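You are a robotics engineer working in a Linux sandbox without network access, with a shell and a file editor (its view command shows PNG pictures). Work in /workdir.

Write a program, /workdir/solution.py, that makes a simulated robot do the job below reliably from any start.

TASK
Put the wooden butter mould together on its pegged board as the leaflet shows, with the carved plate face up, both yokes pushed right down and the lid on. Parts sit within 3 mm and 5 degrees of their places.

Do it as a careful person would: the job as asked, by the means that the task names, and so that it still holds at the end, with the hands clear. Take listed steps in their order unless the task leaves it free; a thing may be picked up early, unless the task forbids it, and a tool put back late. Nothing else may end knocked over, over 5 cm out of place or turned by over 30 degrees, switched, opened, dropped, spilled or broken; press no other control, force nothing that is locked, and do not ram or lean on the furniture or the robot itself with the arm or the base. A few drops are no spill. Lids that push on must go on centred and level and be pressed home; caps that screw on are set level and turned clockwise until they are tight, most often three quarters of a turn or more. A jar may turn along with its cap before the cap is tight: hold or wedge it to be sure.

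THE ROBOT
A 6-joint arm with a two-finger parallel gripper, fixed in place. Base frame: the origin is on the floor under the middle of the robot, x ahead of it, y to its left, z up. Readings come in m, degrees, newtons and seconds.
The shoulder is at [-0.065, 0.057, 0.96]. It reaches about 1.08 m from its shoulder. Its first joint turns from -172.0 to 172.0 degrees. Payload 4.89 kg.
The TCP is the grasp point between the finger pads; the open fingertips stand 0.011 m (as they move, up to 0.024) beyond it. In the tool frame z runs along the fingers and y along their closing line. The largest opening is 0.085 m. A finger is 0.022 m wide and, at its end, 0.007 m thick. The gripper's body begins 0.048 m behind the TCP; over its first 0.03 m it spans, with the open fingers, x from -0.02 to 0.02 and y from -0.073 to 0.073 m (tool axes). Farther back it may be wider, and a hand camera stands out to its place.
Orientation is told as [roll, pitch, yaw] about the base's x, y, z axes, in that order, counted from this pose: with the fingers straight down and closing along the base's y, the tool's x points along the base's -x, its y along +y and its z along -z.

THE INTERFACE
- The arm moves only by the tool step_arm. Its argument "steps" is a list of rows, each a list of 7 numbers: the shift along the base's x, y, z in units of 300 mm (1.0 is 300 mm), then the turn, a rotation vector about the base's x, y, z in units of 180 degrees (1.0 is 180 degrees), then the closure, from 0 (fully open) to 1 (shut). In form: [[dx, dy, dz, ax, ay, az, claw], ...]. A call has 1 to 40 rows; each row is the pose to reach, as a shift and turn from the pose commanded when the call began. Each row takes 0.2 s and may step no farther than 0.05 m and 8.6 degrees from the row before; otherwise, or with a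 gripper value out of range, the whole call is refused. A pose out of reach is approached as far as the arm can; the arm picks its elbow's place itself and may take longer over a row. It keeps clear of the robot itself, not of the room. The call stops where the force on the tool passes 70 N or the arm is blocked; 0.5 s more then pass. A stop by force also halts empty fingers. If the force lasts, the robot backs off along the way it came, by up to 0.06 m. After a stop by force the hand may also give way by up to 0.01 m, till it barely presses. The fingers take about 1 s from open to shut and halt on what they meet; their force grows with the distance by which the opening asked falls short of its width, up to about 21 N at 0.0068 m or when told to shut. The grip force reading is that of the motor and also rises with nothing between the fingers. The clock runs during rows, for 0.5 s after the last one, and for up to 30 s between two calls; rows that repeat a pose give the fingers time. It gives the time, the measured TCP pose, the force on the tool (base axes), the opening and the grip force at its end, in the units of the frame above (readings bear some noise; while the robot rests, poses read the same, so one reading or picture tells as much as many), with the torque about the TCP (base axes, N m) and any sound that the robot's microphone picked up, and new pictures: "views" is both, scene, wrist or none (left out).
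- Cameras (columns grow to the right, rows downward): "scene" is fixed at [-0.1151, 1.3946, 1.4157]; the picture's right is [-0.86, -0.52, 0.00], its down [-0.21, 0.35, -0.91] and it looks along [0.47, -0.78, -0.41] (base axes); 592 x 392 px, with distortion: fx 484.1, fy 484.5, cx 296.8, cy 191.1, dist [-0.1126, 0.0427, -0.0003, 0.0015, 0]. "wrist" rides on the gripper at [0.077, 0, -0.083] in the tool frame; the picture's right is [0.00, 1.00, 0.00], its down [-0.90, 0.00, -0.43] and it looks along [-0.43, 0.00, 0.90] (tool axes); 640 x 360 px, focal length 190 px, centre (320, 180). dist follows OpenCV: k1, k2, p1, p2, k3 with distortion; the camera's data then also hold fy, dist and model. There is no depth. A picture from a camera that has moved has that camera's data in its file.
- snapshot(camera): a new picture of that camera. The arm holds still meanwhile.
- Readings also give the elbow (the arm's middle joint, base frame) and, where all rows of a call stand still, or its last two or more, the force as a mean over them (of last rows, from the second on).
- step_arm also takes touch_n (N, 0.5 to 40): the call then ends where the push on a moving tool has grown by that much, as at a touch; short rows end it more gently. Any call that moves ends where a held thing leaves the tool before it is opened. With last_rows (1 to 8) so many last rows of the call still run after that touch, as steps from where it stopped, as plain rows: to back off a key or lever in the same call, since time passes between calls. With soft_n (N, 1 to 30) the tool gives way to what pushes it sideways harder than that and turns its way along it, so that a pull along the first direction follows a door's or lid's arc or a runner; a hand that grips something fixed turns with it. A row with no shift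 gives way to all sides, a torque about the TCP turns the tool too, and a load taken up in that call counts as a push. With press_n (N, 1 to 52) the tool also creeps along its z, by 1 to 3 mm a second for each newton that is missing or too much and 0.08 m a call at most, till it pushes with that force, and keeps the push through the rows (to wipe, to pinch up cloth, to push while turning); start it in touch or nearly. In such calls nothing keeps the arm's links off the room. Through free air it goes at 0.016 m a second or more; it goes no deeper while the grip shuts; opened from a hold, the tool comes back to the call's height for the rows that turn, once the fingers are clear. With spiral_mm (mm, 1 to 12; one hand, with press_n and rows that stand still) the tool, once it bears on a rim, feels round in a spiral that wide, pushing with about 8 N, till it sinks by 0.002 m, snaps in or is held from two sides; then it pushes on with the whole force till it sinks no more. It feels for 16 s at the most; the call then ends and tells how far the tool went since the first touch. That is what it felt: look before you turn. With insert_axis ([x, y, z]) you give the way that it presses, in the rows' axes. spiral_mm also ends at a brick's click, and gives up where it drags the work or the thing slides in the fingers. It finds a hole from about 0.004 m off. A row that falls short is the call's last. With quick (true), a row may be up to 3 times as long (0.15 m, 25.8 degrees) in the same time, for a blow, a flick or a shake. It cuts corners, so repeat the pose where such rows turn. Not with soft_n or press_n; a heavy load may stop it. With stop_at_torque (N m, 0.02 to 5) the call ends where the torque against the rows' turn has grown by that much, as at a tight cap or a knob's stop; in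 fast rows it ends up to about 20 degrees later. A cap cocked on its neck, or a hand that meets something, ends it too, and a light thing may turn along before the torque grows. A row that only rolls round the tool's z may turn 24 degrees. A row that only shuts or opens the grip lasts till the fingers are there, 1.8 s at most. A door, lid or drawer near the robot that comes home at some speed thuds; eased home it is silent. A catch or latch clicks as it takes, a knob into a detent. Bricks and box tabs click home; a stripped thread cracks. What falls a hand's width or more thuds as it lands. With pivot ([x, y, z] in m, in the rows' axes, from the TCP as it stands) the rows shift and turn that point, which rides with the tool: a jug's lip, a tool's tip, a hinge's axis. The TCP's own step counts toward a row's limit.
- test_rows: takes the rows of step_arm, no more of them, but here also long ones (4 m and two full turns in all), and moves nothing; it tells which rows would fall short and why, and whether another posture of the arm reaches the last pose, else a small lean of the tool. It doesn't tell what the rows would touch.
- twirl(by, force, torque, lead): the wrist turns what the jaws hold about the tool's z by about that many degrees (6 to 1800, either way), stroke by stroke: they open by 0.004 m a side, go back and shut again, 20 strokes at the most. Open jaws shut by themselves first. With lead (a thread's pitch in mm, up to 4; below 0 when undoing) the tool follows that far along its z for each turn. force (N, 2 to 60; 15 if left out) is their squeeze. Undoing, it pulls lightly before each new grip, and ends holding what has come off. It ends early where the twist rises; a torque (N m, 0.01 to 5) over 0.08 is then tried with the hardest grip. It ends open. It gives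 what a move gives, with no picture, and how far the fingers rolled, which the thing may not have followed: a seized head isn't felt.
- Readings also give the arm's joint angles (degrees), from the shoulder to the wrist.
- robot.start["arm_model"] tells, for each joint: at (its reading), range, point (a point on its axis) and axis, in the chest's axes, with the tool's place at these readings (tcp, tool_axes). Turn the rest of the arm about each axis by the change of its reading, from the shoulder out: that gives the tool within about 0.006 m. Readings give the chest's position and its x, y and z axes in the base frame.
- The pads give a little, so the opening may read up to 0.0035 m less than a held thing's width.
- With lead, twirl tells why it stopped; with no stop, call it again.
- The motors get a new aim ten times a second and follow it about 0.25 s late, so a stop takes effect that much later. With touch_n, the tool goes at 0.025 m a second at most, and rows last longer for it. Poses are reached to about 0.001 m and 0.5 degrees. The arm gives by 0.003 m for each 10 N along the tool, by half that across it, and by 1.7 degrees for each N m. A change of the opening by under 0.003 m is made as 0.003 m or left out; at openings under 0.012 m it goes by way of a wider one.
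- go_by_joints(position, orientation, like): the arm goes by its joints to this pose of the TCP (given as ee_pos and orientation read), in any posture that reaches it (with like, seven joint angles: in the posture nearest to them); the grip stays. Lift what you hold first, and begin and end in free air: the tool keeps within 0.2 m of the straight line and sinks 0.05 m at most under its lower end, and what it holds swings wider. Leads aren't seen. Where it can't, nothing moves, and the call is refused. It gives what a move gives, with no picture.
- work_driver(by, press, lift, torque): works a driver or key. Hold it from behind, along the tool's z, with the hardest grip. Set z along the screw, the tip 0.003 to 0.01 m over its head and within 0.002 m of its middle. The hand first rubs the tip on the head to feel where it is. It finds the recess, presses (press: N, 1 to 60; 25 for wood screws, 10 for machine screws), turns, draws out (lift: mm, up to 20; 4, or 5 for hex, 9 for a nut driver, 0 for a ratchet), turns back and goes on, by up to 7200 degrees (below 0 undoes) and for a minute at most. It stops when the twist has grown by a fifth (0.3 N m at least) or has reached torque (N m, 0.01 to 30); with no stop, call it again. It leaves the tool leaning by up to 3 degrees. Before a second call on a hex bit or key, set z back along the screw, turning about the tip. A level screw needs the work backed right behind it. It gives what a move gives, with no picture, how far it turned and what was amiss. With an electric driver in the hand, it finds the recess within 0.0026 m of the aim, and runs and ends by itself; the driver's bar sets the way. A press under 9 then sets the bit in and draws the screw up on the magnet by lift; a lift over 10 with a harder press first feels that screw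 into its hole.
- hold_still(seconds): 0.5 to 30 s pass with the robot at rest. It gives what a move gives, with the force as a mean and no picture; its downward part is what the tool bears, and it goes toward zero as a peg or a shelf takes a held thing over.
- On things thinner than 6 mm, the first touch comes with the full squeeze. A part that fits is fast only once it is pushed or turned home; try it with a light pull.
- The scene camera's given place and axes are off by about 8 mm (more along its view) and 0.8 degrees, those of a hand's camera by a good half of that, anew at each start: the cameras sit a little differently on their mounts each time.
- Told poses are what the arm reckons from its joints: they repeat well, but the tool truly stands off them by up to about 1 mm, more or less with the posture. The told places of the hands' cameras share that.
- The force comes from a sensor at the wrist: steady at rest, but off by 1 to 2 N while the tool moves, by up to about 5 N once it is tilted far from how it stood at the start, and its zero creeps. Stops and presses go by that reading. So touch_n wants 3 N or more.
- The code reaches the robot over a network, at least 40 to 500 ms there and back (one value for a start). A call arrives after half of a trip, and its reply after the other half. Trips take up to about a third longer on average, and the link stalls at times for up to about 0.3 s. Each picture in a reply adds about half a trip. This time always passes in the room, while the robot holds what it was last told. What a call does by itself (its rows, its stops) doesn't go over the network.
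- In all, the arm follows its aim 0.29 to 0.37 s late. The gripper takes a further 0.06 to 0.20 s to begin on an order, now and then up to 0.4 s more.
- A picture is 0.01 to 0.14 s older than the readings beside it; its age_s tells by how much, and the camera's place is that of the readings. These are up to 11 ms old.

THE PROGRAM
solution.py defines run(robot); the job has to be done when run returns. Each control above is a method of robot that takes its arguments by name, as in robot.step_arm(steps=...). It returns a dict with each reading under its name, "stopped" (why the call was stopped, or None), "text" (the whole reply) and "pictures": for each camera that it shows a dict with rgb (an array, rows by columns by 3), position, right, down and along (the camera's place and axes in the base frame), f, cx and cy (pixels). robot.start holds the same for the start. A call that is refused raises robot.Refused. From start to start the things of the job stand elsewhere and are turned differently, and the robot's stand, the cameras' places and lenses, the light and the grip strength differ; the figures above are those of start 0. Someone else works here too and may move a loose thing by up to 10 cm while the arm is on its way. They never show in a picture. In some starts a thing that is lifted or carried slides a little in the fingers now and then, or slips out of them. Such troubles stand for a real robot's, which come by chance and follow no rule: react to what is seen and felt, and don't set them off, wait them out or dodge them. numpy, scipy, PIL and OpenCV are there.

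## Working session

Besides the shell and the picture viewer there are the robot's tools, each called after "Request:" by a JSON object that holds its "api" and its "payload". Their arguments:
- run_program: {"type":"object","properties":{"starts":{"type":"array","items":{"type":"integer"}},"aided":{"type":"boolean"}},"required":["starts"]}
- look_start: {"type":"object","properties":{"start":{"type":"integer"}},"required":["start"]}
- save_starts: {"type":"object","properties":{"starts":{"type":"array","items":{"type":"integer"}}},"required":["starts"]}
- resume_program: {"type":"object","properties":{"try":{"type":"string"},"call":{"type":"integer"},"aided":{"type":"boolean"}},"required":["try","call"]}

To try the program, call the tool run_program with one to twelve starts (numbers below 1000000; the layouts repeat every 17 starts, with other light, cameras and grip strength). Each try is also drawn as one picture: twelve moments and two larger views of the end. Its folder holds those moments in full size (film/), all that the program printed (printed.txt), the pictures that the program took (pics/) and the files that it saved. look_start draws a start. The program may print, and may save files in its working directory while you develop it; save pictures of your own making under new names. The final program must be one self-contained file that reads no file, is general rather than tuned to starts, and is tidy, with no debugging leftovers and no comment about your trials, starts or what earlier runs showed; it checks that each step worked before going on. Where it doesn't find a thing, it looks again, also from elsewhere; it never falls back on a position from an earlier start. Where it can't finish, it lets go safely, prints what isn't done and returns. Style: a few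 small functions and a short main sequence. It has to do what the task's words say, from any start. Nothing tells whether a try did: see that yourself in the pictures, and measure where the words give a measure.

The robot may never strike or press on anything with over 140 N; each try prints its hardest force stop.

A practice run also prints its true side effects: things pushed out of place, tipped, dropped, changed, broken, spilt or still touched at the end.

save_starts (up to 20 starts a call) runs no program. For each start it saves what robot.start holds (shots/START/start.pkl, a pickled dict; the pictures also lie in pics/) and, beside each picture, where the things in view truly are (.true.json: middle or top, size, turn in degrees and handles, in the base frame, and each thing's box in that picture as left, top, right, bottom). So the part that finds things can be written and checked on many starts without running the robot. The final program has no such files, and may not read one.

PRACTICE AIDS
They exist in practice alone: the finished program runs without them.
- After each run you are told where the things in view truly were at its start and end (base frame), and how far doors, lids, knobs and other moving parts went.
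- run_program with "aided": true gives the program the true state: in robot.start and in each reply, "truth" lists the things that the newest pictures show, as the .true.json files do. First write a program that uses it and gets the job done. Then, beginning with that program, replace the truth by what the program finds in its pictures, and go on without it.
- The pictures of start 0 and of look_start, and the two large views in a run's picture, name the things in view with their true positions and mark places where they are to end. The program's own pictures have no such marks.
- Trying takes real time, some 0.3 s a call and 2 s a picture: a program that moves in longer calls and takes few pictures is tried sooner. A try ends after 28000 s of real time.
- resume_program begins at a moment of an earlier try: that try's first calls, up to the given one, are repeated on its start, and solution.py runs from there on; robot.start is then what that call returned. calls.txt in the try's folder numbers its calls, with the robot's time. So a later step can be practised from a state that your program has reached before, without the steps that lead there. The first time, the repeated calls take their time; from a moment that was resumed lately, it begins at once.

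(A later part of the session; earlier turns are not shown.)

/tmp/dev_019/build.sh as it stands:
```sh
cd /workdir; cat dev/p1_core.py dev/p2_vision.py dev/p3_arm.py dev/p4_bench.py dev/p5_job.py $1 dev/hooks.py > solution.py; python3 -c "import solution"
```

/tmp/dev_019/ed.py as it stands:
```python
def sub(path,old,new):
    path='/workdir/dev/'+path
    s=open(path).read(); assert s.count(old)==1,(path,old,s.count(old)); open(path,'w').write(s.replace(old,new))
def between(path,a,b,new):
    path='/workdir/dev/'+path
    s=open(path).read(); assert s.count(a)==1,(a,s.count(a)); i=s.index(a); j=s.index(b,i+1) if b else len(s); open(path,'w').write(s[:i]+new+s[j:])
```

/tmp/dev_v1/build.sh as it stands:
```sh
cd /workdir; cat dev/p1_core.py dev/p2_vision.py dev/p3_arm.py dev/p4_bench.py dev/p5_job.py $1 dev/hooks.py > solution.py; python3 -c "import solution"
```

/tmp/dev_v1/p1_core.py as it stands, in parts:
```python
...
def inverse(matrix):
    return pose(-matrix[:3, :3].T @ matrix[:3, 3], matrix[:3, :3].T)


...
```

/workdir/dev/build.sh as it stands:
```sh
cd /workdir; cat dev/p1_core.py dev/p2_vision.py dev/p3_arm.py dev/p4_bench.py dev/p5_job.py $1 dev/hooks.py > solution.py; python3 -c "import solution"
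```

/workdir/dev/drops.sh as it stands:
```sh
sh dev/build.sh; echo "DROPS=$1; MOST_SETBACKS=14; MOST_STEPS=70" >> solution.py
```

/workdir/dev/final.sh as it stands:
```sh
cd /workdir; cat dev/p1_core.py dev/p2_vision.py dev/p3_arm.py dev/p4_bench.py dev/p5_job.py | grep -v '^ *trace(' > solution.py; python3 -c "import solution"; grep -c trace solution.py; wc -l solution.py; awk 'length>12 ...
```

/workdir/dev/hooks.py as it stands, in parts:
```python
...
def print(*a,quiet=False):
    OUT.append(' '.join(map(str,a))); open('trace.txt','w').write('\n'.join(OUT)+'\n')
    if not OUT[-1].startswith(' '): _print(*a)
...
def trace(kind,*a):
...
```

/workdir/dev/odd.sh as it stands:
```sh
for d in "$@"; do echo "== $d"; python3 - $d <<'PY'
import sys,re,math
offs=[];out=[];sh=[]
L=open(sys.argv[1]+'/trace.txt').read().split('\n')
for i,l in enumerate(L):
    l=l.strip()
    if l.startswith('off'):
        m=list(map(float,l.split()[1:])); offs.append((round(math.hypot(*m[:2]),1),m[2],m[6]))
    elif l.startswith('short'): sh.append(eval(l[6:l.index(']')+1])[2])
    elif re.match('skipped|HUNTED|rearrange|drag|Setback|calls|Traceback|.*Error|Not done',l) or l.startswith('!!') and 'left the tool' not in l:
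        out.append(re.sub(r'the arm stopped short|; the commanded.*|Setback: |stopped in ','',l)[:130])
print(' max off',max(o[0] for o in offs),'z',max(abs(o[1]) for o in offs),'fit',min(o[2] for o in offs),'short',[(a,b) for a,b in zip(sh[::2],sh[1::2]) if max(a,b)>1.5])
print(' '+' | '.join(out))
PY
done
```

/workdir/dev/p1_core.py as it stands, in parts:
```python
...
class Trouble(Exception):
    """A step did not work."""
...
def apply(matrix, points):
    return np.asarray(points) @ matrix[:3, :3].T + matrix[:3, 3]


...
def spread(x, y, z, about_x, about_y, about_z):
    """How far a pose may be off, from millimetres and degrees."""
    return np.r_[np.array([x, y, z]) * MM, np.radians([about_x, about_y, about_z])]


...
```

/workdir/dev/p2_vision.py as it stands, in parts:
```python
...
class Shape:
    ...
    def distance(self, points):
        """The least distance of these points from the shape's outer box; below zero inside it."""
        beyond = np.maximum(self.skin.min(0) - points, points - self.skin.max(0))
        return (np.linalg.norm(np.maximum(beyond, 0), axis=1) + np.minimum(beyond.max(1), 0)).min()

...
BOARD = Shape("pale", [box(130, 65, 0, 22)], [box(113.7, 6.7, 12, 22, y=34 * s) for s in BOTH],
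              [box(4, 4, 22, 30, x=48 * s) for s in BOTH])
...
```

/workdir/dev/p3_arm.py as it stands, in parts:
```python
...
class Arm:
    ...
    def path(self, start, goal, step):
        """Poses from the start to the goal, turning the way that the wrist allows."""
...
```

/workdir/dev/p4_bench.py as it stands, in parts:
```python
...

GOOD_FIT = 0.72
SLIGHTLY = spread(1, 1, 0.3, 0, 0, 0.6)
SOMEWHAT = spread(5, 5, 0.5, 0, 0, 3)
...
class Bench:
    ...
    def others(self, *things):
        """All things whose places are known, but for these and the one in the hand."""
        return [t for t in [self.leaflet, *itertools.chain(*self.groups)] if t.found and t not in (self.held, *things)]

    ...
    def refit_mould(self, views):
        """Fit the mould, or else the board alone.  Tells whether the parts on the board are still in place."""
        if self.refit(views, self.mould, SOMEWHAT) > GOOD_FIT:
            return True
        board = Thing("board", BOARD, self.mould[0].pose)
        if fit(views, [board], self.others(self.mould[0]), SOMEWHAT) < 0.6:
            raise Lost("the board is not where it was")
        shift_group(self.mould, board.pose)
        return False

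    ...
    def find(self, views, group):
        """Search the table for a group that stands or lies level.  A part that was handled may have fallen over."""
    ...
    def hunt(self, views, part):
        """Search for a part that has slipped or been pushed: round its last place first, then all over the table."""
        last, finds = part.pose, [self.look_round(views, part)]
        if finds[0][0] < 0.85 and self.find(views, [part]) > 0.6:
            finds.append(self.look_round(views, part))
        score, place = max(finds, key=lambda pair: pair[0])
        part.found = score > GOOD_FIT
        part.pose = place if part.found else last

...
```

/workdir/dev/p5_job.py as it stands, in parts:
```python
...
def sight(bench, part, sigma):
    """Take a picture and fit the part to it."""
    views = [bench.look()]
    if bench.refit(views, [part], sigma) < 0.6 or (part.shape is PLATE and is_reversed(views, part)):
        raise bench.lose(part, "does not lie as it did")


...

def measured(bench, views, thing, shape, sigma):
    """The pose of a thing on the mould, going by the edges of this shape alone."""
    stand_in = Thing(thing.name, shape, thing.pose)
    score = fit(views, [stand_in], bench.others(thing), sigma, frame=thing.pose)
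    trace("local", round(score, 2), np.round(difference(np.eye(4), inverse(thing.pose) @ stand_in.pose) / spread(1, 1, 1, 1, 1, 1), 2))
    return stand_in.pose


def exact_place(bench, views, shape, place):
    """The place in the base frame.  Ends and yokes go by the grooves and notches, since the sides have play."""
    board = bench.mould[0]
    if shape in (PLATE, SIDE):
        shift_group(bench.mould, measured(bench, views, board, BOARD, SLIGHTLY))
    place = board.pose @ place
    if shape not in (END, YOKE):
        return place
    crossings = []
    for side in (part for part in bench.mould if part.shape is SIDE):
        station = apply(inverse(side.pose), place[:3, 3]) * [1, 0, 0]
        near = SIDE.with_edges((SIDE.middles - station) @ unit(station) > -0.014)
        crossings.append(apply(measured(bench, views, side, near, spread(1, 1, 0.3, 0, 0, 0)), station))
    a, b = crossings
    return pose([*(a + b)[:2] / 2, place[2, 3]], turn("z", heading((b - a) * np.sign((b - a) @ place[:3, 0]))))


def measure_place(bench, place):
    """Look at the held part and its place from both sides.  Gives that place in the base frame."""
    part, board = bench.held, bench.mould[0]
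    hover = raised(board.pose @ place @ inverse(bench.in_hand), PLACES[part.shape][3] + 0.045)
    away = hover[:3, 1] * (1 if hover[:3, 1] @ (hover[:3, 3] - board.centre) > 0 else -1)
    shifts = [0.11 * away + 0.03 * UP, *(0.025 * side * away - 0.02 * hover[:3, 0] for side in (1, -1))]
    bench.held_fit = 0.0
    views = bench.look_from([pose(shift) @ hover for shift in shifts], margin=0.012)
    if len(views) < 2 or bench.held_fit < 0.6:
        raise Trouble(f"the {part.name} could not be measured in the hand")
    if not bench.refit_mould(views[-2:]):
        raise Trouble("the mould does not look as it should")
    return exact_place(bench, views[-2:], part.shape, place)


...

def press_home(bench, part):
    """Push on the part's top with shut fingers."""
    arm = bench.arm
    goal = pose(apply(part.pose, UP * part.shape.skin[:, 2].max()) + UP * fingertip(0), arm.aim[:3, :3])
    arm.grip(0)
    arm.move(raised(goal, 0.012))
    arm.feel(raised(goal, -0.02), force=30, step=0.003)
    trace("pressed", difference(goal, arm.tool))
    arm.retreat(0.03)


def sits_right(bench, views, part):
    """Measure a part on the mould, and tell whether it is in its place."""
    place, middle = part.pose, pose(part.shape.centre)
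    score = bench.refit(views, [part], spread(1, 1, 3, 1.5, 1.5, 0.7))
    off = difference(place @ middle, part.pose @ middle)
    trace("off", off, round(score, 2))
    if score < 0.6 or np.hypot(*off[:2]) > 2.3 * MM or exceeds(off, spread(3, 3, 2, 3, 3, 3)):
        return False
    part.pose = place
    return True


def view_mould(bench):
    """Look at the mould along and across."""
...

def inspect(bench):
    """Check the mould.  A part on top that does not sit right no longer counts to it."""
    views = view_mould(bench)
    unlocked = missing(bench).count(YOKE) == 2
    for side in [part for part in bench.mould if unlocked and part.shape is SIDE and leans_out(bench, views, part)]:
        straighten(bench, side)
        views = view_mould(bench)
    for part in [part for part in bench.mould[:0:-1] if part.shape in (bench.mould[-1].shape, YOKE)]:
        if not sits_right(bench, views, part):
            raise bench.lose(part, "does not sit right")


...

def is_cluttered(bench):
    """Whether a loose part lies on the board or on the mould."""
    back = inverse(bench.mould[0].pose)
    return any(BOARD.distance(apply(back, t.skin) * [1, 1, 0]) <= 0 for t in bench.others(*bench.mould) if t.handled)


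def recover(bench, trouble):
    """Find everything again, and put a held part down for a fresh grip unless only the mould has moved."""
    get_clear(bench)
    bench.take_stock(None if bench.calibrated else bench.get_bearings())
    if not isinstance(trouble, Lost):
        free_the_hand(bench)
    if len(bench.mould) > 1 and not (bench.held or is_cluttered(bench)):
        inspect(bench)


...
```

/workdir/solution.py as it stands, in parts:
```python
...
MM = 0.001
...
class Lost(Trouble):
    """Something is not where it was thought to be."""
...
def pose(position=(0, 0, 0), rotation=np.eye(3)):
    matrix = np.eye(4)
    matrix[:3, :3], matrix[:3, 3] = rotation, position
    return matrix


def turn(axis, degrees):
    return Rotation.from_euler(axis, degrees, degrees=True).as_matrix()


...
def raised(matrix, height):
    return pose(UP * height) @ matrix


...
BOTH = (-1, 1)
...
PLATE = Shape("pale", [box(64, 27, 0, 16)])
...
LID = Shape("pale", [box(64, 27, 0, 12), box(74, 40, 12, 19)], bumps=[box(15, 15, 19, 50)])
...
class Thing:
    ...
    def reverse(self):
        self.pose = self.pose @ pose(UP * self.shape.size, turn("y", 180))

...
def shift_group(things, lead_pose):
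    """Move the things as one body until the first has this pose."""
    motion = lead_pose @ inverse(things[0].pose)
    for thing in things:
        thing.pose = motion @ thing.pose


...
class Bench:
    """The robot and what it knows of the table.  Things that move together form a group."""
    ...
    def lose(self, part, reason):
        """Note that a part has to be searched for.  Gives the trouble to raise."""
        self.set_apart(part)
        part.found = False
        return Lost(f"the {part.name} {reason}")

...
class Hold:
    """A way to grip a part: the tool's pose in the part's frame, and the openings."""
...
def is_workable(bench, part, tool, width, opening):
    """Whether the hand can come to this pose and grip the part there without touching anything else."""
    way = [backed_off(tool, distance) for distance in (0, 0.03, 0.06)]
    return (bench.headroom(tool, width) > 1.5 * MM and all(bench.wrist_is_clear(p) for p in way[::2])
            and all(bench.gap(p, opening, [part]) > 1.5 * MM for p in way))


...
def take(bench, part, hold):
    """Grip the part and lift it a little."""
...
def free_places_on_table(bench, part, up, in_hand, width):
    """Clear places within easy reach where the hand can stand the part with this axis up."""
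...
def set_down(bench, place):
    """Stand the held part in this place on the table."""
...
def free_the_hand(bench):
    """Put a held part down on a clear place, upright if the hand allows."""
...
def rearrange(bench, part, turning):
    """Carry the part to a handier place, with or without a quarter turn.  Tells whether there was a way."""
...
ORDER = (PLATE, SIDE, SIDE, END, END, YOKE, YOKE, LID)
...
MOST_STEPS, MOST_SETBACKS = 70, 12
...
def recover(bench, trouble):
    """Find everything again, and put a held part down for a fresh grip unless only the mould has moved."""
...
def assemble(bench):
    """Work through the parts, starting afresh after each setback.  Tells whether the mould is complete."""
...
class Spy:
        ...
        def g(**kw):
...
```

```bash
cd /workdir; grep -n -e 'boardx' -e Setback -e short -e local -e 'in hand' -e ' off ' runs/028_start5/trace.txt | awk '/practice drop of end/{f=1} f' | grep -v 'in hand' | head -44 | cut -c1-125 | sed 's/ up .*//; s/  */ /g'
```

```text
183:Setback: the arm stopped short (practice drop of end at [0.7414, 0.1486, 0.9155]).
184: [65] fit boardx5 0.68 at [670.8, 143.6, 740.5] yaw 4.27
192: HUNTED [69] end 0.91 at [755.0, 150.0, 831.0]
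218: [77] fit boardx5 0.78 at [670.6, 143.5, 740.3] yaw 4.21
219: local 0.94 [ 0.04 -0.1 -0.01 0. 0. 0. ]
220: local 0.49 [ 0.43 -0.33 0.01 0. 0. 0. ]
228: short [0.4, 0.1, 60.8] [0.8, 0.0, 0.7] [0.01, 0.1, 0.02]
229: short [8.5, 3.1, 35.2] [0.2, -0.2, 0.3] [0.06, 0.03, 0.02]
245: [80] fit boardx5 0.66 at [667.4, 154.7, 740.0] yaw 8.01
246:Setback: the mould does not look as it should.
277: [86] fit boardx5 0.81 at [667.3, 154.6, 740.7] yaw 8.03
288: [89] fit boardx5 0.71 at [667.4, 154.4, 740.2] yaw 8.06
289: local 0.8 [ 0.01 -0. 0.03 0. 0. 0.01]
290: local 0.94 [ 0.44 0.16 -0.01 7. -0. -0.06]
291: local 0.95 [ 0.13 0.04 -0.12 -0.48 0. -0.12]
292: [91] fit boardx5 0.92 at [667.5, 154.3, 740.2] yaw 8.01
293: local 0.95 [-0.02 0.03 0.14 0. 0. 0. ]
295: off 0.16 0.48 0.03 -0.29 -0.48 0.09 0.98
313: [96] fit boardx5 0.91 at [667.2, 154.5, 739.9] yaw 8.10
314: local 0.95 [ 0.43 0.62 -0.02 0. 0. 0. ]
315: local 0.91 [0.24 0.07 0.01 0. 0. 0. ]
324: short [-0.3, 0.3, 61.0] [0.0, -0.1, 0.4] [0.01, -0.01, 0.02]
330: short [-0.1, 1.9, 4.4] [2.2, -3.4, 9.6] [0.02, 0.01, 0.03]
347: [100] fit boardx5 0.59 at [669.2, 155.5, 739.9] yaw 5.21
348:Setback: the mould does not look as it should.
379: [106] fit boardx5 0.71 at [668.5, 163.4, 741.1] yaw 5.66
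390: [109] fit boardx5 0.55 at [668.9, 163.2, 740.3] yaw 5.65
391: local 0.79 [ 0.01 -0.01 0.04 0. 0. 0. ]
392: local 0.93 [ 0.61 0.11 0.02 7. -0. -0.03]
393: local 0.92 [-0.63 0.07 0.11 5.58 -0. -0.04]
394: [111] fit boardx5 0.78 at [668.4, 163.1, 740.2] yaw 5.65
395: local 0.95 [ 0.55 -0.01 0.18 0. 0. 0.03]
396: [113] fit boardx5 0.93 at [668.5, 163.3, 739.9] yaw 5.65
397: local 0.94 [ 0.55 -0.01 0.23 0. 0. 0.03]
399: off -0.21 0.70 0.03 -0.38 -0.34 0.04 0.95
417: [118] fit boardx5 0.92 at [668.3, 163.4, 739.6] yaw 5.59
418: local 0.96 [ 0.07 0.33 -0.02 0. 0. -0. ]
419: local 0.88 [-0.11 0.56 -0.01 0. 0. -0. ]
424: short [-0.1, 0.1, 62.1] [0.6, -0.6, 0.3] [0.1, 0.06, 0.04]
425: short [-2.5, -0.2, 0.4] [0.0, 0.1, 0.5] [0.01, -0.06, 0.01]
426: [120] fit boardx6 0.93 at [667.6, 163.0, 739.8] yaw 5.55
427: local 0.97 [-0.43 0.13 0.22 0. 0. 0.07]
428: local 0.94 [-0.64 0.13 -0.12 -0.2 0. -0.01]
429: local 0.91 [ 0.32 -0. -0. -0.02 -0. -0.14]
```

```bash
cd /workdir; python3 - <<'EOF'
import glob,numpy as np
v=[]
for f in sorted(glob.glob('runs/0[12]*/trace.txt')):
    L=[l.strip() for l in open(f)]
    for i,l in enumerate(L):
        if l.startswith('yaw') and L[i-1].startswith('local'):
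            for k in (1,2):
                if L[i-k].startswith('local'): v.append((float(L[i-k].split()[1]),f[5:-10],i-k))
v.sort(); print(len(v),v[:14])
EOF
```

```text
321 [(0.49, '028_start5', 219), (0.74, '015_start27', 112), (0.78, '015_start26', 153), (0.78, '015_start27', 164), (0.78, '015_start27', 165), (0.78, '027_start52', 159), (0.79, '015_start28', 118), (0.79, '019_start33', 89), (0.79, '019_start37', 105), (0.79, '019_start37', 106), (0.8, '015_start27', 111), (0.8, '015_start27', 137), (0.8, '019_start31', 220), (0.8, '027_start49', 95)]
```

```bash
cd /workdir; python3 - <<'EOF'
import sys; sys.path.insert(0,'dev')
from ed import *
sub('p5_job.py','def measured(bench, views, thing, shape, sigma):','def measured(bench, views, thing, shape, sigma, least_fit=0.0):')
sub('p5_job.py','''    return stand_in.pose
''','''    if score < least_fit:
        raise Trouble(f"the {thing.name} does not look as it should")
    return stand_in.pose
''')
sub('p5_job.py','spread(1, 1, 0.3, 0, 0, 0)), station))','spread(1, 1, 0.3, 0, 0, 0), FAIR_FIT), station))')
sub('p4_bench.py','GOOD_FIT = 0.72\n','GOOD_FIT, FAIR_FIT = 0.72, 0.6\n')
sub('p4_bench.py','SOMEWHAT) < 0.6:','SOMEWHAT) < FAIR_FIT:')
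sub('p4_bench.py','self.find(views, [part]) > 0.6:','self.find(views, [part]) > FAIR_FIT:')
sub('p5_job.py','sigma) < 0.6 or','sigma) < FAIR_FIT or')
sub('p5_job.py','bench.held_fit < 0.6:','bench.held_fit < FAIR_FIT:')
sub('p5_job.py','if score < 0.6 or np','if score < FAIR_FIT or np')
between('p5_job.py','def is_cluttered','def recover','')
between('p5_job.py','def inspect','    unlocked =','''def is_cluttered(bench):
    """Whether a loose part lies on the board or on the mould."""
    back = inverse(bench.mould[0].pose)
    return any(BOARD.distance(apply(back, t.skin) * [1, 1, 0]) <= 0 for t in bench.others(*bench.mould) if t.handled)


def inspect(bench):
    """Check the mould, once nothing else lies on it.  A part on top that does not sit right no longer counts to it."""
    if len(bench.mould) == 1 or bench.held or is_cluttered(bench):
        return
    views = view_mould(bench)
''')
sub('p5_job.py','''            press_home(bench, part)
        inspect(bench)
''','''            press_home(bench, part)
    inspect(bench)
''')
sub('p5_job.py','''    if len(bench.mould) > 1 and not (bench.held or is_cluttered(bench)):
        inspect(bench)
''','''    inspect(bench)
''')
EOF
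sh dev/drops.sh "{'plate':0.7,'long side':0.3,'end':0.2,'yoke':0.2,'lid':0.8}"
```

```text
(no output)
```

Request:
{"api": "run_program", "payload": {"starts": [6,9,10,11,12,13], "aided": true}}

```text
start 6: the program ran to its end; ended at 1127 s after 556 calls; force stops 0; side effects: none; picture: runs/030_start6/film.png
truly, at the start (base frame, m): mould board middle [0.508, 0.518, 0.755], turned 144.0 degrees; carved plate middle [0.763, 0.216, 0.748], turned -96.0 degrees; long mould side middle [0.279, 0.75, 0.786], turned -43.0 degrees; short mould end middle [0.694, 0.435, 0.781], turned -51.0 degrees; locking yoke middle [0.148, 0.662, 0.759], turned -31.0 degrees; long mould side middle [0.319, 0.792, 0.786], turned 137.0 degrees; short mould end middle [0.73, 0.39, 0.781], turned -51.0 degrees; locking yoke middle [0.285, 0.452, 0.759], turned 57.0 degrees; mould lid middle [0.535, 0.249, 0.765], turned 141.0 degrees
truly, at the end (base frame, m): mould board middle [0.506, 0.52, 0.755], turned 144.0 degrees; long mould side middle [0.525, 0.548, 0.788], turned 144.0 degrees; short mould end middle [0.449, 0.562, 0.793], turned -36.0 degrees; locking yoke middle [0.43, 0.576, 0.819], turned -36.0 degrees; long mould side middle [0.486, 0.493, 0.788], turned -36.0 degrees; short mould end middle [0.564, 0.479, 0.793], turned -36.0 degrees; locking yoke middle [0.582, 0.465, 0.819], turned 144.0 degrees; mould lid middle [0.506, 0.521, 0.837], turned 144.0 degrees; short draining holder middle [0.712, 0.413, 0.751], turned -51.0 degrees; butter mould leaflet middle [0.746, 0.688, 0.873], turned -56.0 degrees; long draining holder middle [0.299, 0.771, 0.751], turned -43.0 degrees
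Setback: the arm stopped short (practice drop of plate at [0.7639, 0.2168, 0.8]).
Setback: the arm stopped short (practice drop of long side at [0.529, 0.5159, 0.8947]).
Setback: the arm stopped short (stopped in row 4: the held thing left the tool; the commanded pose is now the measured one).
Setback: the arm stopped short (practice drop of end at [0.6795, 0.4061, 0.9498]).
Setback: the arm stopped short (practice drop of yoke at [0.1489, 0.6621, 0.8259]).
Setback: the arm stopped short (stopped in row 8: the held thing left the tool; the commanded pose is now the measured one).
Setback: the arm stopped short (practice drop of lid at [0.4972, 0.3796, 0.8299]).
The butter mould is assembled.
calls 556 pictures 166 robot time 1126.7 cpu 97

start 9: the program ran to its end; ended at 938 s after 438 calls; force stops 0; side effects: none; picture: runs/030_start9/film.png
truly, at the start (base frame, m): mould board middle [0.565, 0.237, 0.755], turned 160.0 degrees; carved plate middle [0.647, -0.228, 0.748], turned 173.0 degrees; long mould side middle [0.693, 0.558, 0.786], turned -93.0 degrees; short mould end middle [0.802, 0.059, 0.781], turned -130.0 degrees; locking yoke middle [0.428, 0.486, 0.759], turned 27.0 degrees; long mould side middle [0.75, 0.555, 0.786], turned 87.0 degrees; short mould end middle [0.765, 0.014, 0.781], turned -130.0 degrees; locking yoke middle [0.589, 0.508, 0.759], turned 11.0 degrees; mould lid middle [0.602, 0.03, 0.765], turned -3.0 degrees; long draining holder middle [0.721, 0.557, 0.751], turned -93.0 degrees
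truly, at the end (base frame, m): mould board middle [0.565, 0.238, 0.755], turned 160.0 degrees; long mould side middle [0.576, 0.27, 0.788], turned 160.0 degrees; locking yoke middle [0.652, 0.205, 0.819], turned -20.0 degrees; long mould side middle [0.553, 0.206, 0.788], turned -20.0 degrees; short mould end middle [0.498, 0.262, 0.793], turned -20.0 degrees; locking yoke middle [0.476, 0.27, 0.819], turned -20.0 degrees; mould lid middle [0.564, 0.237, 0.837], turned -20.0 degrees; short draining holder middle [0.783, 0.036, 0.751], turned -130.0 degrees; long draining holder middle [0.721, 0.557, 0.751], turned -93.0 degrees
Setback: the arm stopped short (practice drop of plate at [0.5278, 0.1331, 0.8693]).
Setback: the arm stopped short (practice drop of lid at [0.5389, 0.0561, 0.8685]).
Setback: the arm stopped short (practice drop of long side at [0.614, 0.3722, 0.9258]).
The butter mould is assembled.
calls 438 pictures 117 robot time 938.1 cpu 73

start 10: the program ran to its end; ended at 573 s after 342 calls; force stops 0; side effects: none; picture: runs/030_start10/film.png
truly, at the start (base frame, m): mould board middle [0.574, 0.249, 0.755], turned -39.0 degrees; carved plate middle [0.747, -0.181, 0.748], turned 163.0 degrees; long mould side middle [0.709, 0.552, 0.786], turned -110.0 degrees; short mould end middle [0.745, 0.073, 0.781], turned -83.0 degrees; locking yoke middle [0.477, 0.558, 0.759], turned 11.0 degrees; long mould side middle [0.763, 0.532, 0.786], turned 70.0 degrees; short mould end middle [0.752, 0.015, 0.781], turned -83.0 degrees; locking yoke middle [0.522, 0.453, 0.759], turned -62.0 degrees; mould lid middle [0.599, -0.016, 0.765], turned 139.0 degrees; short draining holder middle [0.748, 0.044, 0.751], turned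 -83.0 degrees
truly, at the end (base frame, m): mould board middle [0.574, 0.251, 0.755], turned -39.0 degrees; long mould side middle [0.595, 0.277, 0.788], turned 141.0 degrees; short mould end middle [0.518, 0.295, 0.793], turned -39.0 degrees; locking yoke middle [0.647, 0.192, 0.819], turned -39.0 degrees; long mould side middle [0.552, 0.224, 0.788], turned -39.0 degrees; locking yoke middle [0.5, 0.309, 0.819], turned -39.0 degrees; mould lid middle [0.574, 0.249, 0.837], turned 141.0 degrees; short draining holder middle [0.749, 0.042, 0.751], turned -82.0 degrees; butter mould leaflet middle [0.954, 0.194, 0.873], turned -93.0 degrees; long draining holder middle [0.736, 0.542, 0.751], turned -110.0 degrees
Setback: the arm stopped short (stopped in row 2: the held thing left the tool; the commanded pose is now the measured one).
The butter mould is assembled.
calls 342 pictures 87 robot time 572.6 cpu 36

start 11: the program ran to its end; ended at 1152 s after 548 calls; force stops 0; side effects: none; picture: runs/030_start11/film.png
truly, at the start (base frame, m): mould board middle [0.624, 0.359, 0.755], turned -3.0 degrees; carved plate middle [1.014, 0.151, 0.748], turned -28.0 degrees; long mould side middle [0.416, 0.608, 0.786], turned -36.0 degrees; short mould end middle [0.829, 0.269, 0.781], turned -80.0 degrees; locking yoke middle [0.288, 0.558, 0.759], turned 24.0 degrees; long mould side middle [0.45, 0.655, 0.786], turned 144.0 degrees; short mould end middle [0.839, 0.212, 0.781], turned -80.0 degrees; locking yoke middle [0.321, 0.365, 0.759], turned -29.0 degrees; mould lid middle [0.737, 0.064, 0.765], turned 153.0 degrees; long draining holder middle [0.433, 0.631, 0.751], turned -36.0 degrees
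truly, at the end (base frame, m): mould board middle [0.627, 0.361, 0.755], turned -3.0 degrees; long mould side middle [0.626, 0.326, 0.788], turned -3.0 degrees; short mould end middle [0.556, 0.364, 0.793], turned -3.0 degrees; locking yoke middle [0.722, 0.357, 0.819], turned -3.0 degrees; long mould side middle [0.629, 0.395, 0.788], turned 177.0 degrees; locking yoke middle [0.533, 0.365, 0.819], turned -3.0 degrees; mould lid middle [0.628, 0.361, 0.837], turned 178.0 degrees; short draining holder middle [0.834, 0.24, 0.751], turned -80.0 degrees; butter mould leaflet middle [0.919, 0.524, 0.873], turned -44.0 degrees; long draining holder middle [0.433, 0.631, 0.751], turned -36.0 degrees
Setback: the arm stopped short (practice drop of plate at [0.7663, -0.0911, 0.9088]).
Setback: the arm stopped short (practice drop of long side at [0.6218, 0.3264, 0.8734]).
Setback: the arm stopped short (practice drop of end at [0.7218, 0.376, 0.9368]).
Setback: the arm stopped short (practice drop of lid at [0.7371, 0.0647, 0.8296]).
The butter mould is assembled.
calls 548 pictures 145 robot time 1152.3 cpu 80

start 12: the program ran to its end; ended at 907 s after 434 calls; force stops 0; side effects: none; picture: runs/030_start12/film.png
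truly, at the start (base frame, m): mould board middle [0.622, 0.156, 0.755], turned -6.0 degrees; carved plate middle [0.868, -0.099, 0.748], turned -26.0 degrees; long mould side middle [0.716, 0.455, 0.786], turned -88.0 degrees; short mould end middle [0.713, 0.029, 0.781], turned -78.0 degrees; locking yoke middle [0.613, 0.504, 0.759], turned 88.0 degrees; long mould side middle [0.774, 0.457, 0.786], turned 92.0 degrees; short mould end middle [0.725, -0.028, 0.781], turned -78.0 degrees; locking yoke middle [0.581, 0.314, 0.759], turned -114.0 degrees; mould lid middle [0.452, -0.028, 0.765], turned -58.0 degrees; long draining holder middle [0.745, 0.456, 0.751], turned -88.0 degrees; short draining holder middle [0.719, 0.001, 0.751], turned -78.0 degrees; butter mould leaflet middle [0.971, 0.257, 0.873], turned -93.0 degrees
truly, at the end (base frame, m): mould board middle [0.624, 0.153, 0.755], turned -5.0 degrees; long mould side middle [0.627, 0.186, 0.788], turned 174.0 degrees; locking yoke middle [0.53, 0.161, 0.819], turned 174.0 degrees; long mould side middle [0.62, 0.119, 0.788], turned -6.0 degrees; locking yoke middle [0.717, 0.144, 0.819], turned -6.0 degrees; mould lid middle [0.624, 0.153, 0.837], turned -6.0 degrees; short draining holder middle [0.72, 0.001, 0.751], turned -78.0 degrees; butter mould leaflet middle [0.971, 0.257, 0.873], turned -93.0 degrees; long draining holder middle [0.745, 0.456, 0.751], turned -88.0 degrees
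Setback: the arm stopped short (practice drop of long side at [0.6352, 0.0954, 0.9242]).
Setback: the arm stopped short (practice drop of end at [0.5154, 0.1334, 0.9535]).
Setback: the arm stopped short (practice drop of lid at [0.6243, 0.1531, 0.8984]).
The butter mould is assembled.
calls 434 pictures 124 robot time 906.9 cpu 69

start 13: the program ran to its end; ended at 891 s after 434 calls; force stops 0; side effects: none; picture: runs/030_start13/film.png
truly, at the start (base frame, m): mould board middle [0.636, 0.244, 0.755], turned 29.0 degrees; carved plate middle [0.808, -0.149, 0.748], turned -96.0 degrees; long mould side middle [0.749, 0.506, 0.786], turned -82.0 degrees; short mould end middle [0.82, 0.045, 0.781], turned -121.0 degrees; locking yoke middle [0.54, 0.58, 0.759], turned 169.0 degrees; long mould side middle [0.807, 0.515, 0.786], turned 98.0 degrees; short mould end middle [0.791, -0.005, 0.781], turned -121.0 degrees; locking yoke middle [0.575, 0.428, 0.759], turned -119.0 degrees; mould lid middle [0.658, 0.003, 0.765], turned -80.0 degrees
truly, at the end (base frame, m): mould board middle [0.635, 0.244, 0.755], turned 29.0 degrees; long mould side middle [0.618, 0.274, 0.788], turned -151.0 degrees; locking yoke middle [0.553, 0.199, 0.819], turned 29.0 degrees; long mould side middle [0.651, 0.214, 0.788], turned 29.0 degrees; locking yoke middle [0.717, 0.289, 0.819], turned -151.0 degrees; mould lid middle [0.635, 0.244, 0.837], turned 29.0 degrees; long draining holder middle [0.778, 0.511, 0.751], turned -82.0 degrees; short draining holder middle [0.805, 0.02, 0.751], turned -121.0 degrees; butter mould leaflet middle [1.02, 0.183, 0.873], turned -89.0 degrees
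Setback: the arm stopped short (practice drop of yoke at [0.7497, 0.284, 0.918]).
Setback: the arm stopped short (practice drop of lid at [0.5834, 0.3406, 0.951]).
The butter mould is assembled.
calls 434 pictures 116 robot time 890.8 cpu 52
```

```bash
cd /workdir; for d in runs/030*; do sh dev/odd.sh $d | head -2 | tr '\n' ' '; echo; done; grep -h skipped runs/030*/trace.txt runs/027*/trace.txt | cut -c1-140 | sort | uniq -c | sort -rn | head -12; grep -H -e 'does not lie' -e 'not where' -e 'not clear of' -e 'not between' runs/*/printed.txt | sort | uniq -c
```

```text
== runs/030_start10  max off 1.7 z 1.23 fit 0.75 short [(9.6, -0.7), (9.0, -0.7), (12.1, 0.2), (6.1, 6.1)] 
== runs/030_start11  max off 1.4 z 0.6 fit 0.81 short [(62.7, 7.8), (10.5, -1.5)] 
== runs/030_start12  max off 1.1 z 1.03 fit 0.76 short [(11.4, -0.4)] 
== runs/030_start13  max off 1.3 z 0.74 fit 0.88 short [(7.0, -3.2), (11.8, -0.6)] 
== runs/030_start6  max off 1.0 z 0.54 fit 0.8 short [(6.0, -4.8), (11.5, -0.2), (11.2, -1.0)] 
== runs/030_start9  max off 1.1 z 0.63 fit 0.83 short [] 
      1      skipped view [0.799, 0.168, 0.933] (np.float64(0.2299), 'lid', False, [-2.0, 45.0, 57.0, 89.0, 74.0, -129.0])
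      1      skipped view [0.773, -0.148, 0.934] (np.float64(0.2102), 'lid', False, [-28.0, 40.0, 65.0, 92.0, 74.0, -130.0])
      1      skipped view [0.762, 0.376, 1.06] (np.float64(7.6631), [], False, [18.0, 44.0, 41.0, 85.0, 90.0, -27.0])
      1 runs/015_start26/printed.txt:Setback: the plate is not where it was.
      1 runs/019_start32/printed.txt:Setback: the end is not where it was.
      1 runs/020_start0/printed.txt:Setback: the long side does not lie as it did.
      2 runs/022_start0/printed.txt:Setback: the end does not lie as it did.
     13 runs/022_start2/printed.txt:Setback: the board is not where it was.
     12 runs/022_start7/printed.txt:Setback: the board is not where it was.
      1 runs/022_start7/printed.txt:Setback: the end does not lie as it did.
      1 runs/028_start2/printed.txt:Setback: the yoke does not lie as it did.
```

```bash
cd /workdir; cat > dev/moves.py <<'EOF'
_fetch=fetch; MOVED=set(); MOST_SETBACKS=16
def fetch(bench,shape):
    key=len(bench.mould)
    if key not in MOVED:
        MOVED.add(key)
        groups=[g for g in bench.groups if g is not bench.mould and g[0].shape is shape]
        group=bench.mould if RNG.random()<(0.6 if key<3 else 0.15) else groups[RNG.integers(len(groups))]
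        for _ in range(50):
            d=RNG.uniform(0.008,0.1)*turn('z',RNG.uniform(0,360))[:,0]; a=RNG.normal()*10; c=group[-1].centre if group is not bench.mould else group[0].centre
            M=pose(c+d,turn('z',a))@pose(-c); rest=np.vstack([t.skin for t in bench.others(*group)])
            if all(t.shape.distance(apply(inverse(M@t.pose),rest))>0.02 for t in group):
                shift_group(group,M@group[0].pose); print(f'Setback: MOVED {group[0].name} by {np.linalg.norm(d)*1e3:.0f} {a:.0f}'); break
    return _fetch(bench,shape)
EOF
sh dev/build.sh; cat dev/moves.py >> solution.py
```

```text
(no output)
```

Request:
{"api": "run_program", "payload": {"starts": [14,15,16,3], "aided": true}}

```text
start 14: the program ran to its end; ended at 1072 s after 535 calls; force stops 0; side effects: none; picture: runs/031_start14/film.png
truly, at the start (base frame, m): mould board middle [0.615, 0.341, 0.755], turned 96.0 degrees; carved plate middle [0.926, -0.181, 0.748], turned -114.0 degrees; long mould side middle [0.763, 0.53, 0.786], turned -82.0 degrees; short mould end middle [0.829, 0.11, 0.781], turned -64.0 degrees; locking yoke middle [0.675, 0.619, 0.759], turned 149.0 degrees; long mould side middle [0.821, 0.538, 0.786], turned 98.0 degrees; short mould end middle [0.854, 0.058, 0.781], turned -64.0 degrees; locking yoke middle [0.63, 0.507, 0.759], turned -83.0 degrees; mould lid middle [0.648, -0.046, 0.765], turned -34.0 degrees
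truly, at the end (base frame, m): mould board middle [0.615, 0.341, 0.755], turned 96.0 degrees; long mould side middle [0.581, 0.337, 0.788], turned -84.0 degrees; locking yoke middle [0.624, 0.247, 0.819], turned 96.0 degrees; long mould side middle [0.648, 0.344, 0.788], turned 96.0 degrees; short mould end middle [0.607, 0.411, 0.793], turned -84.0 degrees; locking yoke middle [0.604, 0.434, 0.819], turned -84.0 degrees; mould lid middle [0.615, 0.339, 0.837], turned 96.0 degrees; long draining holder middle [0.792, 0.534, 0.751], turned -82.0 degrees; short draining holder middle [0.841, 0.084, 0.751], turned -64.0 degrees
Setback: MOVED board by 30 -0
Setback: the board is not where it was.
Setback: MOVED board by 53 -6
Setback: the board is not where it was.
Setback: MOVED board by 18 0
Setback: MOVED end by 76 -7
Setback: the end does not lie as it did.
Setback: MOVED end by 56 -4
Setback: the end does not lie as it did.
Setback: MOVED yoke by 56 -6
Setback: the yoke does not lie as it did.
Setback: MOVED yoke by 43 3
Setback: the yoke does not lie as it did.
Setback: MOVED lid by 29 3
Setback: the lid does not lie as it did.
The butter mould is assembled.
calls 535 pictures 168 robot time 1071.5 cpu 96

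start 15: the program ran to its end; ended at 1427 s after 634 calls; force stops 0; side effects: none; picture: runs/031_start15/film.png
truly, at the start (base frame, m): mould board middle [0.343, 0.447, 0.755], turned -69.0 degrees; carved plate middle [0.816, 0.34, 0.748], turned -57.0 degrees; long mould side middle [0.276, 0.795, 0.786], turned -23.0 degrees; short mould end middle [0.54, 0.57, 0.781], turned -66.0 degrees; locking yoke middle [0.081, 0.651, 0.759], turned 168.0 degrees; long mould side middle [0.299, 0.848, 0.786], turned 157.0 degrees; short mould end middle [0.564, 0.517, 0.781], turned -66.0 degrees; locking yoke middle [0.172, 0.582, 0.759], turned 97.0 degrees; mould lid middle [0.63, 0.303, 0.765], turned 53.0 degrees; short draining holder middle [0.552, 0.544, 0.751], turned -66.0 degrees
truly, at the end (base frame, m): mould board middle [0.34, 0.445, 0.755], turned -68.0 degrees; long mould side middle [0.372, 0.458, 0.788], turned 112.0 degrees; short mould end middle [0.314, 0.511, 0.793], turned -68.0 degrees; locking yoke middle [0.376, 0.358, 0.819], turned 112.0 degrees; long mould side middle [0.309, 0.432, 0.788], turned -68.0 degrees; locking yoke middle [0.306, 0.532, 0.819], turned 112.0 degrees; mould lid middle [0.34, 0.444, 0.837], turned 112.0 degrees; short draining holder middle [0.552, 0.544, 0.751], turned -66.0 degrees; long draining holder middle [0.287, 0.821, 0.751], turned -23.0 degrees
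Setback: MOVED board by 46 -17
Setback: the board is not where it was.
Setback: the arm stopped short (stopped in row 6: the held thing left the tool; the commanded pose is now the measured one).
Setback: MOVED long side by 90 -1
Setback: the long side does not lie as it did.
Setback: MOVED long side by 46 3
Setback: the long side does not lie as it did.
Setback: MOVED end by 36 -3
Setback: the end does not lie as it did.
Setback: MOVED end by 92 15
Setback: the end does not lie as it did.
Setback: MOVED yoke by 27 10
Setback: the arm stopped short (stopped in row 2: the held thing left the tool; the commanded pose is now the measured one).
Setback: MOVED yoke by 10 16
Setback: the arm stopped short (stopped in row 2: the held thing left the tool; the commanded pose is now the measured one).
Setback: MOVED lid by 56 21
Setback: the lid does not lie as it did.
The butter mould is assembled.
calls 634 pictures 202 robot time 1426.7 cpu 139

start 16: the program ran to its end; ended at 1344 s after 594 calls; force stops 0; side effects: none; picture: runs/031_start16/film.png
truly, at the start (base frame, m): mould board middle [0.674, 0.197, 0.755], turned -141.0 degrees; carved plate middle [0.754, -0.251, 0.748], turned 29.0 degrees; long mould side middle [0.765, 0.521, 0.786], turned -107.0 degrees; short mould end middle [0.79, -0.024, 0.781], turned -83.0 degrees; locking yoke middle [0.587, 0.473, 0.759], turned 10.0 degrees; long mould side middle [0.82, 0.504, 0.786], turned 73.0 degrees; short mould end middle [0.797, -0.081, 0.781], turned -83.0 degrees; locking yoke middle [0.663, 0.415, 0.759], turned 8.0 degrees; mould lid middle [0.612, -0.094, 0.765], turned -161.0 degrees; short draining holder middle [0.793, -0.053, 0.751], turned -83.0 degrees
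truly, at the end (base frame, m): mould board middle [0.673, 0.193, 0.755], turned -141.0 degrees; long mould side middle [0.651, 0.22, 0.788], turned -141.0 degrees; locking yoke middle [0.6, 0.134, 0.819], turned -141.0 degrees; long mould side middle [0.695, 0.167, 0.788], turned 39.0 degrees; locking yoke middle [0.746, 0.253, 0.819], turned -141.0 degrees; mould lid middle [0.674, 0.193, 0.837], turned -141.0 degrees; short draining holder middle [0.793, -0.053, 0.751], turned -83.0 degrees; butter mould leaflet middle [0.99, 0.107, 0.873], turned -85.0 degrees; long draining holder middle [0.792, 0.513, 0.751], turned -107.0 degrees
Setback: MOVED board by 24 -10
Setback: the mould does not look as it should.
Setback: MOVED board by 52 -10
Setback: the board is not where it was.
Setback: MOVED long side by 53 1
Setback: the long side does not lie as it did.
Setback: MOVED end by 60 4
Setback: the end does not lie as it did.
Setback: MOVED end by 11 21
Setback: the end does not lie as it did.
Setback: MOVED yoke by 92 -10
Setback: the yoke does not lie as it did.
Setback: MOVED yoke by 32 7
Setback: the yoke does not lie as it did.
Setback: MOVED lid by 34 -7
Setback: the lid does not lie as it did.
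Setback: the lid does not lie as it did.
The butter mould is assembled.
calls 594 pictures 190 robot time 1344.1 cpu 104

start 3: the program ran to its end; ended at 998 s after 472 calls; force stops 0; side effects: none; picture: runs/031_start3/film.png
truly, at the start (base frame, m): mould board middle [0.665, 0.108, 0.755], turned 100.0 degrees; carved plate middle [0.766, -0.317, 0.748], turned -15.0 degrees; long mould side middle [0.814, 0.318, 0.786], turned -100.0 degrees; short mould end middle [0.867, -0.023, 0.781], turned -91.0 degrees; locking yoke middle [0.629, 0.464, 0.759], turned 35.0 degrees; long mould side middle [0.871, 0.307, 0.786], turned 80.0 degrees; short mould end middle [0.866, -0.081, 0.781], turned -91.0 degrees; locking yoke middle [0.553, 0.362, 0.759], turned 109.0 degrees; mould lid middle [0.708, -0.184, 0.765], turned -165.0 degrees; short draining holder middle [0.867, -0.052, 0.751], turned -91.0 degrees
truly, at the end (base frame, m): mould board middle [0.672, 0.111, 0.755], turned 104.0 degrees; long mould side middle [0.705, 0.118, 0.788], turned 104.0 degrees; short mould end middle [0.655, 0.179, 0.793], turned -76.0 degrees; locking yoke middle [0.694, 0.019, 0.819], turned 104.0 degrees; long mould side middle [0.639, 0.102, 0.788], turned -76.0 degrees; locking yoke middle [0.649, 0.202, 0.819], turned 104.0 degrees; mould lid middle [0.673, 0.11, 0.837], turned 104.0 degrees; short draining holder middle [0.867, -0.052, 0.751], turned -91.0 degrees; long draining holder middle [0.842, 0.313, 0.751], turned -100.0 degrees; butter mould leaflet middle [1.055, 0.058, 0.873], turned -94.0 degrees
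Setback: MOVED board by 17 -11
Setback: the mould does not look as it should.
Setback: MOVED board by 63 5
Setback: the board is not where it was.
Setback: MOVED long side by 78 -12
Setback: the long side does not lie as it did.
Setback: MOVED end by 12 -13
Setback: the end does not lie as it did.
Setback: MOVED end by 24 -2
Setback: MOVED yoke by 78 -1
Setback: MOVED yoke by 64 12
Setback: the yoke does not lie as it did.
Setback: MOVED lid by 30 4
Setback: the lid does not lie as it did.
The butter mould is assembled.
calls 472 pictures 146 robot time 997.5 cpu 77
```

```bash
cd /workdir; for d in runs/031*; do sh dev/odd.sh $d | head -2 | tr '\n' ' '; echo; done; awk '/MOVED lid/{f=1} f' runs/031_start16/trace.txt | grep -e 'lid' -e HUNT | head -14 | cut -c1-120; awk '/MOVED board by 63/{f=1} f' runs/031_start3/trace.txt | grep -e boardx -e short -e Setb -e local | head -24 | cut -c1-100 | sed 's/ up .*//; s/  */ /g'
```

```text
== runs/031_start14  max off 1.2 z 0.75 fit 0.85 short [(12.1, 0.2), (11.8, -0.1), (3.3, 3.3)] 
== runs/031_start15  max off 0.9 z 0.62 fit 0.83 short [(7.7, -0.6), (11.9, -0.2), (11.8, -0.0)] 
== runs/031_start16  max off 1.2 z 0.9 fit 0.84 short [(6.2, -6.5), (14.5, 2.3)] 
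== runs/031_start3  max off 1.6 z 0.87 fit 0.83 short [(9.6, -6.8), (8.5, -10.4)] 
Setback: MOVED lid by 34 -7
  [156] fit lidx1 0.32 at [618.6, -113.1, 740.4] yaw 18.46 up [0.0, 0.0, 1.0]
Setback: the lid does not lie as it did.
  [166] fit lidx1 0.93 at [612.4, -94.5, 740.3] yaw -161.28 up [-0.0, -0.0, 1.0]
     HUNTED [166] lid 0.93 at [612.0, -95.0, 765.0] up [-0.0, -0.0, 1.0] off 0.7
  [169] fit lidx1 0.99 at [612.4, -94.6, 740.4] yaw -161.24 up [-0.0, -0.0, 1.0]
  [170] fit lidx1 0.04 at [612.3, -94.2, 740.4] yaw -161.33 up [-0.0, -0.0, 1.0]
Setback: the lid does not lie as it did.
  [180] fit lidx1 0.93 at [547.2, -25.8, 740.4] yaw -162.63 up [-0.0, -0.0, 1.0]
     HUNTED [180] lid 0.93 at [547.0, -26.0, 765.0] up [-0.0, -0.0, 1.0] off 1.5
  [183] fit lidx1 0.99 at [546.8, -25.8, 740.3] yaw -162.67 up [-0.0, -0.0, 1.0]
  [184] fit lidx1 0.99 at [546.8, -25.7, 740.3] yaw -162.56 up [-0.0, -0.0, 1.0]
  [185] fit lidx1 0.95 at [744.5, 107.5, 898.3] yaw -140.63 up [-0.0, -0.0, 1.0]
  [185] fit lidx1 0.95 at [744.5, 107.5, 898.2] yaw -140.63 up [-0.0, -0.0, 1.0]
Setback: MOVED board by 63 5
 [38] fit boardx2 0.67 at [654.1, 172.2, 739.6] yaw 99.67
Setback: the board is not where it was.
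 [44] fit boardx2 0.57 at [654.1, 172.4, 739.4] yaw 99.69
 [44] fit boardx2 0.88 at [665.3, 107.0, 739.9] yaw 99.73
 [47] fit boardx2 0.92 at [665.3, 107.3, 739.6] yaw 99.64
 local 0.96 [ 0.06 0.11 -0.07 0. 0. 0.01]
 short [0.0, 0.2, 9.6] [0.2, -0.1, -0.3] [0.02, 0.05, 0.01]
 short [-1.9, -3.3, -6.8] [4.0, 0.9, 3.8] [0.04, -0.05, -0.03]
 [50] fit boardx3 0.92 at [664.9, 105.7, 739.1] yaw 98.31
 local 0.96 [ 0.5 -0.06 0.22 0. 0. 0.01]
 local 0.93 [-0.54 0.05 -0.12 -0.33 0. 0.01]
Setback: MOVED long side by 78 -12
Setback: the long side does not lie as it did.
 [57] fit boardx3 0.84 at [664.5, 105.8, 739.6] yaw 98.28
 [63] fit boardx3 0.91 at [664.9, 105.7, 739.3] yaw 98.27
 local 0.95 [ 0.39 -0.08 0.2 0. 0. 0.05]
 local 0.92 [-0.46 -0. -0.13 -0.41 0. 0. ]
 [68] fit boardx3 0.91 at [664.8, 105.9, 738.8] yaw 98.35
 local 0.94 [ 0.11 -0.18 0.28 0. 0. -0.02]
 short [0.4, -0.8, 8.5] [0.3, 0.1, -1.8] [-0.02, 0.06, 0.0]
 short [-0.9, 5.4, -10.4] [1.1, 4.3, 5.8] [0.0, 0.01, 0.05]
 [71] fit boardx4 0.91 at [671.5, 109.6, 739.0] yaw 103.74
 local 0.92 [0.57 0.17 0.18 0. 0. 0.01]
```

```bash
cd /workdir; cat > dev/flip.py <<'EOF'
def finish(bench):
    global ORDER
    print('HOLDING',bench.held.name); free_the_hand(bench); ORDER=()
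def _run(robot):
    global ORDER,is_reversed,seat,press_home
    bench=Bench(robot); trace('bench',bench); arm=bench.arm
    recover(bench,Lost(''))
    seat=finish; press_home=lambda *a:None
    part=[t for t in bench.others() if t.shape is WHAT][0]
    if WHAT is PLATE:
        part.reverse(); real=is_reversed; is_reversed=lambda *a:False
        print(rearrange(bench,part,True),rearrange(bench,part,True)); is_reversed=real
    else:
        a=np.radians(50); ok=[]
        for sg in BOTH:
            for side in BOTH:
                h=Hold(np.array([0,sg*8*np.sin(a),40-8*np.cos(a)])*MM,np.array([0,sg*np.sin(a),-np.cos(a)]),[side,0,0],0.03)
                if is_workable(bench,part,part.pose@h.pose,h.width,h.open): ok.append((h,sg))
        h,sg=ok[0]; take(bench,part,h)
        up=np.array([0,-sg*1.0,0]); place=next(free_places_on_table(bench,part,up,inverse(h.pose),h.width))
        place=place@pose(rotation=turn('x',-sg*20)); print('up',place[2,:3]); place=raised(place,bench.table.height-apply(place,LID.skin)[:,2].min())
        set_down(bench,place)
    bench.lose(part,''); ORDER=(WHAT,)
    print('FLIPPED; calls',robot.n); print(assemble(bench))
MOST_SETBACKS=5
EOF
sh dev/build.sh; cat dev/flip.py >> solution.py; echo 'WHAT=PLATE' >> solution.py
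```

```text
(no output)
```

Request:
{"api": "run_program", "payload": {"starts": [1], "aided": true}}

```text
start 1: the program ran to its end; ended at 555 s after 232 calls; force stops 0; side effects: none; picture: runs/032_start1/film.png
truly, at the start (base frame, m): mould board middle [0.564, 0.219, 0.755], turned -11.0 degrees; carved plate middle [0.658, -0.104, 0.748], turned 38.0 degrees; long mould side middle [0.683, 0.532, 0.786], turned -89.0 degrees; short mould end middle [0.684, 0.066, 0.781], turned -103.0 degrees; locking yoke middle [0.812, 0.592, 0.759], turned -1.0 degrees; long mould side middle [0.741, 0.533, 0.786], turned 91.0 degrees; short mould end middle [0.671, 0.01, 0.781], turned -103.0 degrees; locking yoke middle [0.563, 0.41, 0.759], turned -159.0 degrees; mould lid middle [0.38, -0.006, 0.765], turned -110.0 degrees; long draining holder middle [0.712, 0.532, 0.751], turned -89.0 degrees; short draining holder middle [0.677, 0.038, 0.751], turned -103.0 degrees
truly, at the end (base frame, m): 
True True
FLIPPED; calls 70
Setback: the plate does not lie as it did.
Setback: the plate does not lie as it did.
Setback: the plate does not lie as it did.
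Setback: the plate does not lie as it did.
Setback: the plate does not lie as it did.
Setback: the plate does not lie as it did.
False
calls 232 pictures 87 robot time 554.0 cpu 59
```

```bash
cd /workdir; grep -e carving -e rearr -e HUNT -e FLIP -e Setb $(ls -d runs/* | tail -1)/trace.txt | cut -c1-110; sed -i 's/^WHAT=PLATE/WHAT=LID/' solution.py
```

```text
     rearrange plate [-0. -0. -1.] [1. 0. 0.] [0.37 0.55]
     rearrange plate [1. 0. 0.] [0. 0. 1.] [ 0.66 -0.2 ]
FLIPPED; calls 70
     carving 0.88 -0.91
     HUNTED [29] plate 0.97 at [661.0, -200.0, 748.0] up [0.0, -0.01, -1.0] off None
     rearrange plate [-0. -0. -1.] [-1. -0. -0.] [0.35 0.55]
     carving 0.86 -0.9
     carving 0.71 -0.97
Setback: the plate does not lie as it did.
     carving 0.87 -0.91
     HUNTED [40] plate 0.98 at [661.0, -200.0, 747.0] up [0.0, 0.01, -1.0] off None
     rearrange plate [-0. -0. -1.] [1. 0. 0.] [0.37 0.55]
     carving 0.86 -0.9
     carving 0.71 -0.97
Setback: the plate does not lie as it did.
     carving 0.88 -0.91
     HUNTED [51] plate 0.97 at [661.0, -200.0, 748.0] up [-0.0, 0.01, -1.0] off None
     rearrange plate [-0. -0. -1.] [1. 0. 0.] [0.37 0.55]
     carving 0.86 -0.9
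     carving 0.72 -0.97
Setback: the plate does not lie as it did.
     carving 0.88 0.91
     HUNTED [62] plate 0.97 at [661.0, -200.0, 748.0] up [0.0, -0.01, -1.0] off None
     rearrange plate [-0. -0. -1.] [-1. -0. -0.] [0.35 0.55]
     carving 0.86 -0.9
     carving 0.71 -0.97
Setback: the plate does not lie as it did.
     carving 0.88 -0.91
     HUNTED [73] plate 0.98 at [661.0, -200.0, 748.0] up [0.0, -0.0, -1.0] off None
     rearrange plate [-0. -0. -1.] [-1. -0. -0.] [0.35 0.55]
     carving 0.87 -0.9
     carving 0.72 -0.97
Setback: the plate does not lie as it did.
     carving 0.87 -0.91
     HUNTED [84] plate 0.98 at [661.0, -200.0, 748.0] up [0.0, -0.01, -1.0] off None
     rearrange plate [-0. -0. -1.] [-1. -0. -0.] [0.35 0.55]
     carving 0.86 -0.9
     carving 0.72 -0.97
Setback: the plate does not lie as it did.
```

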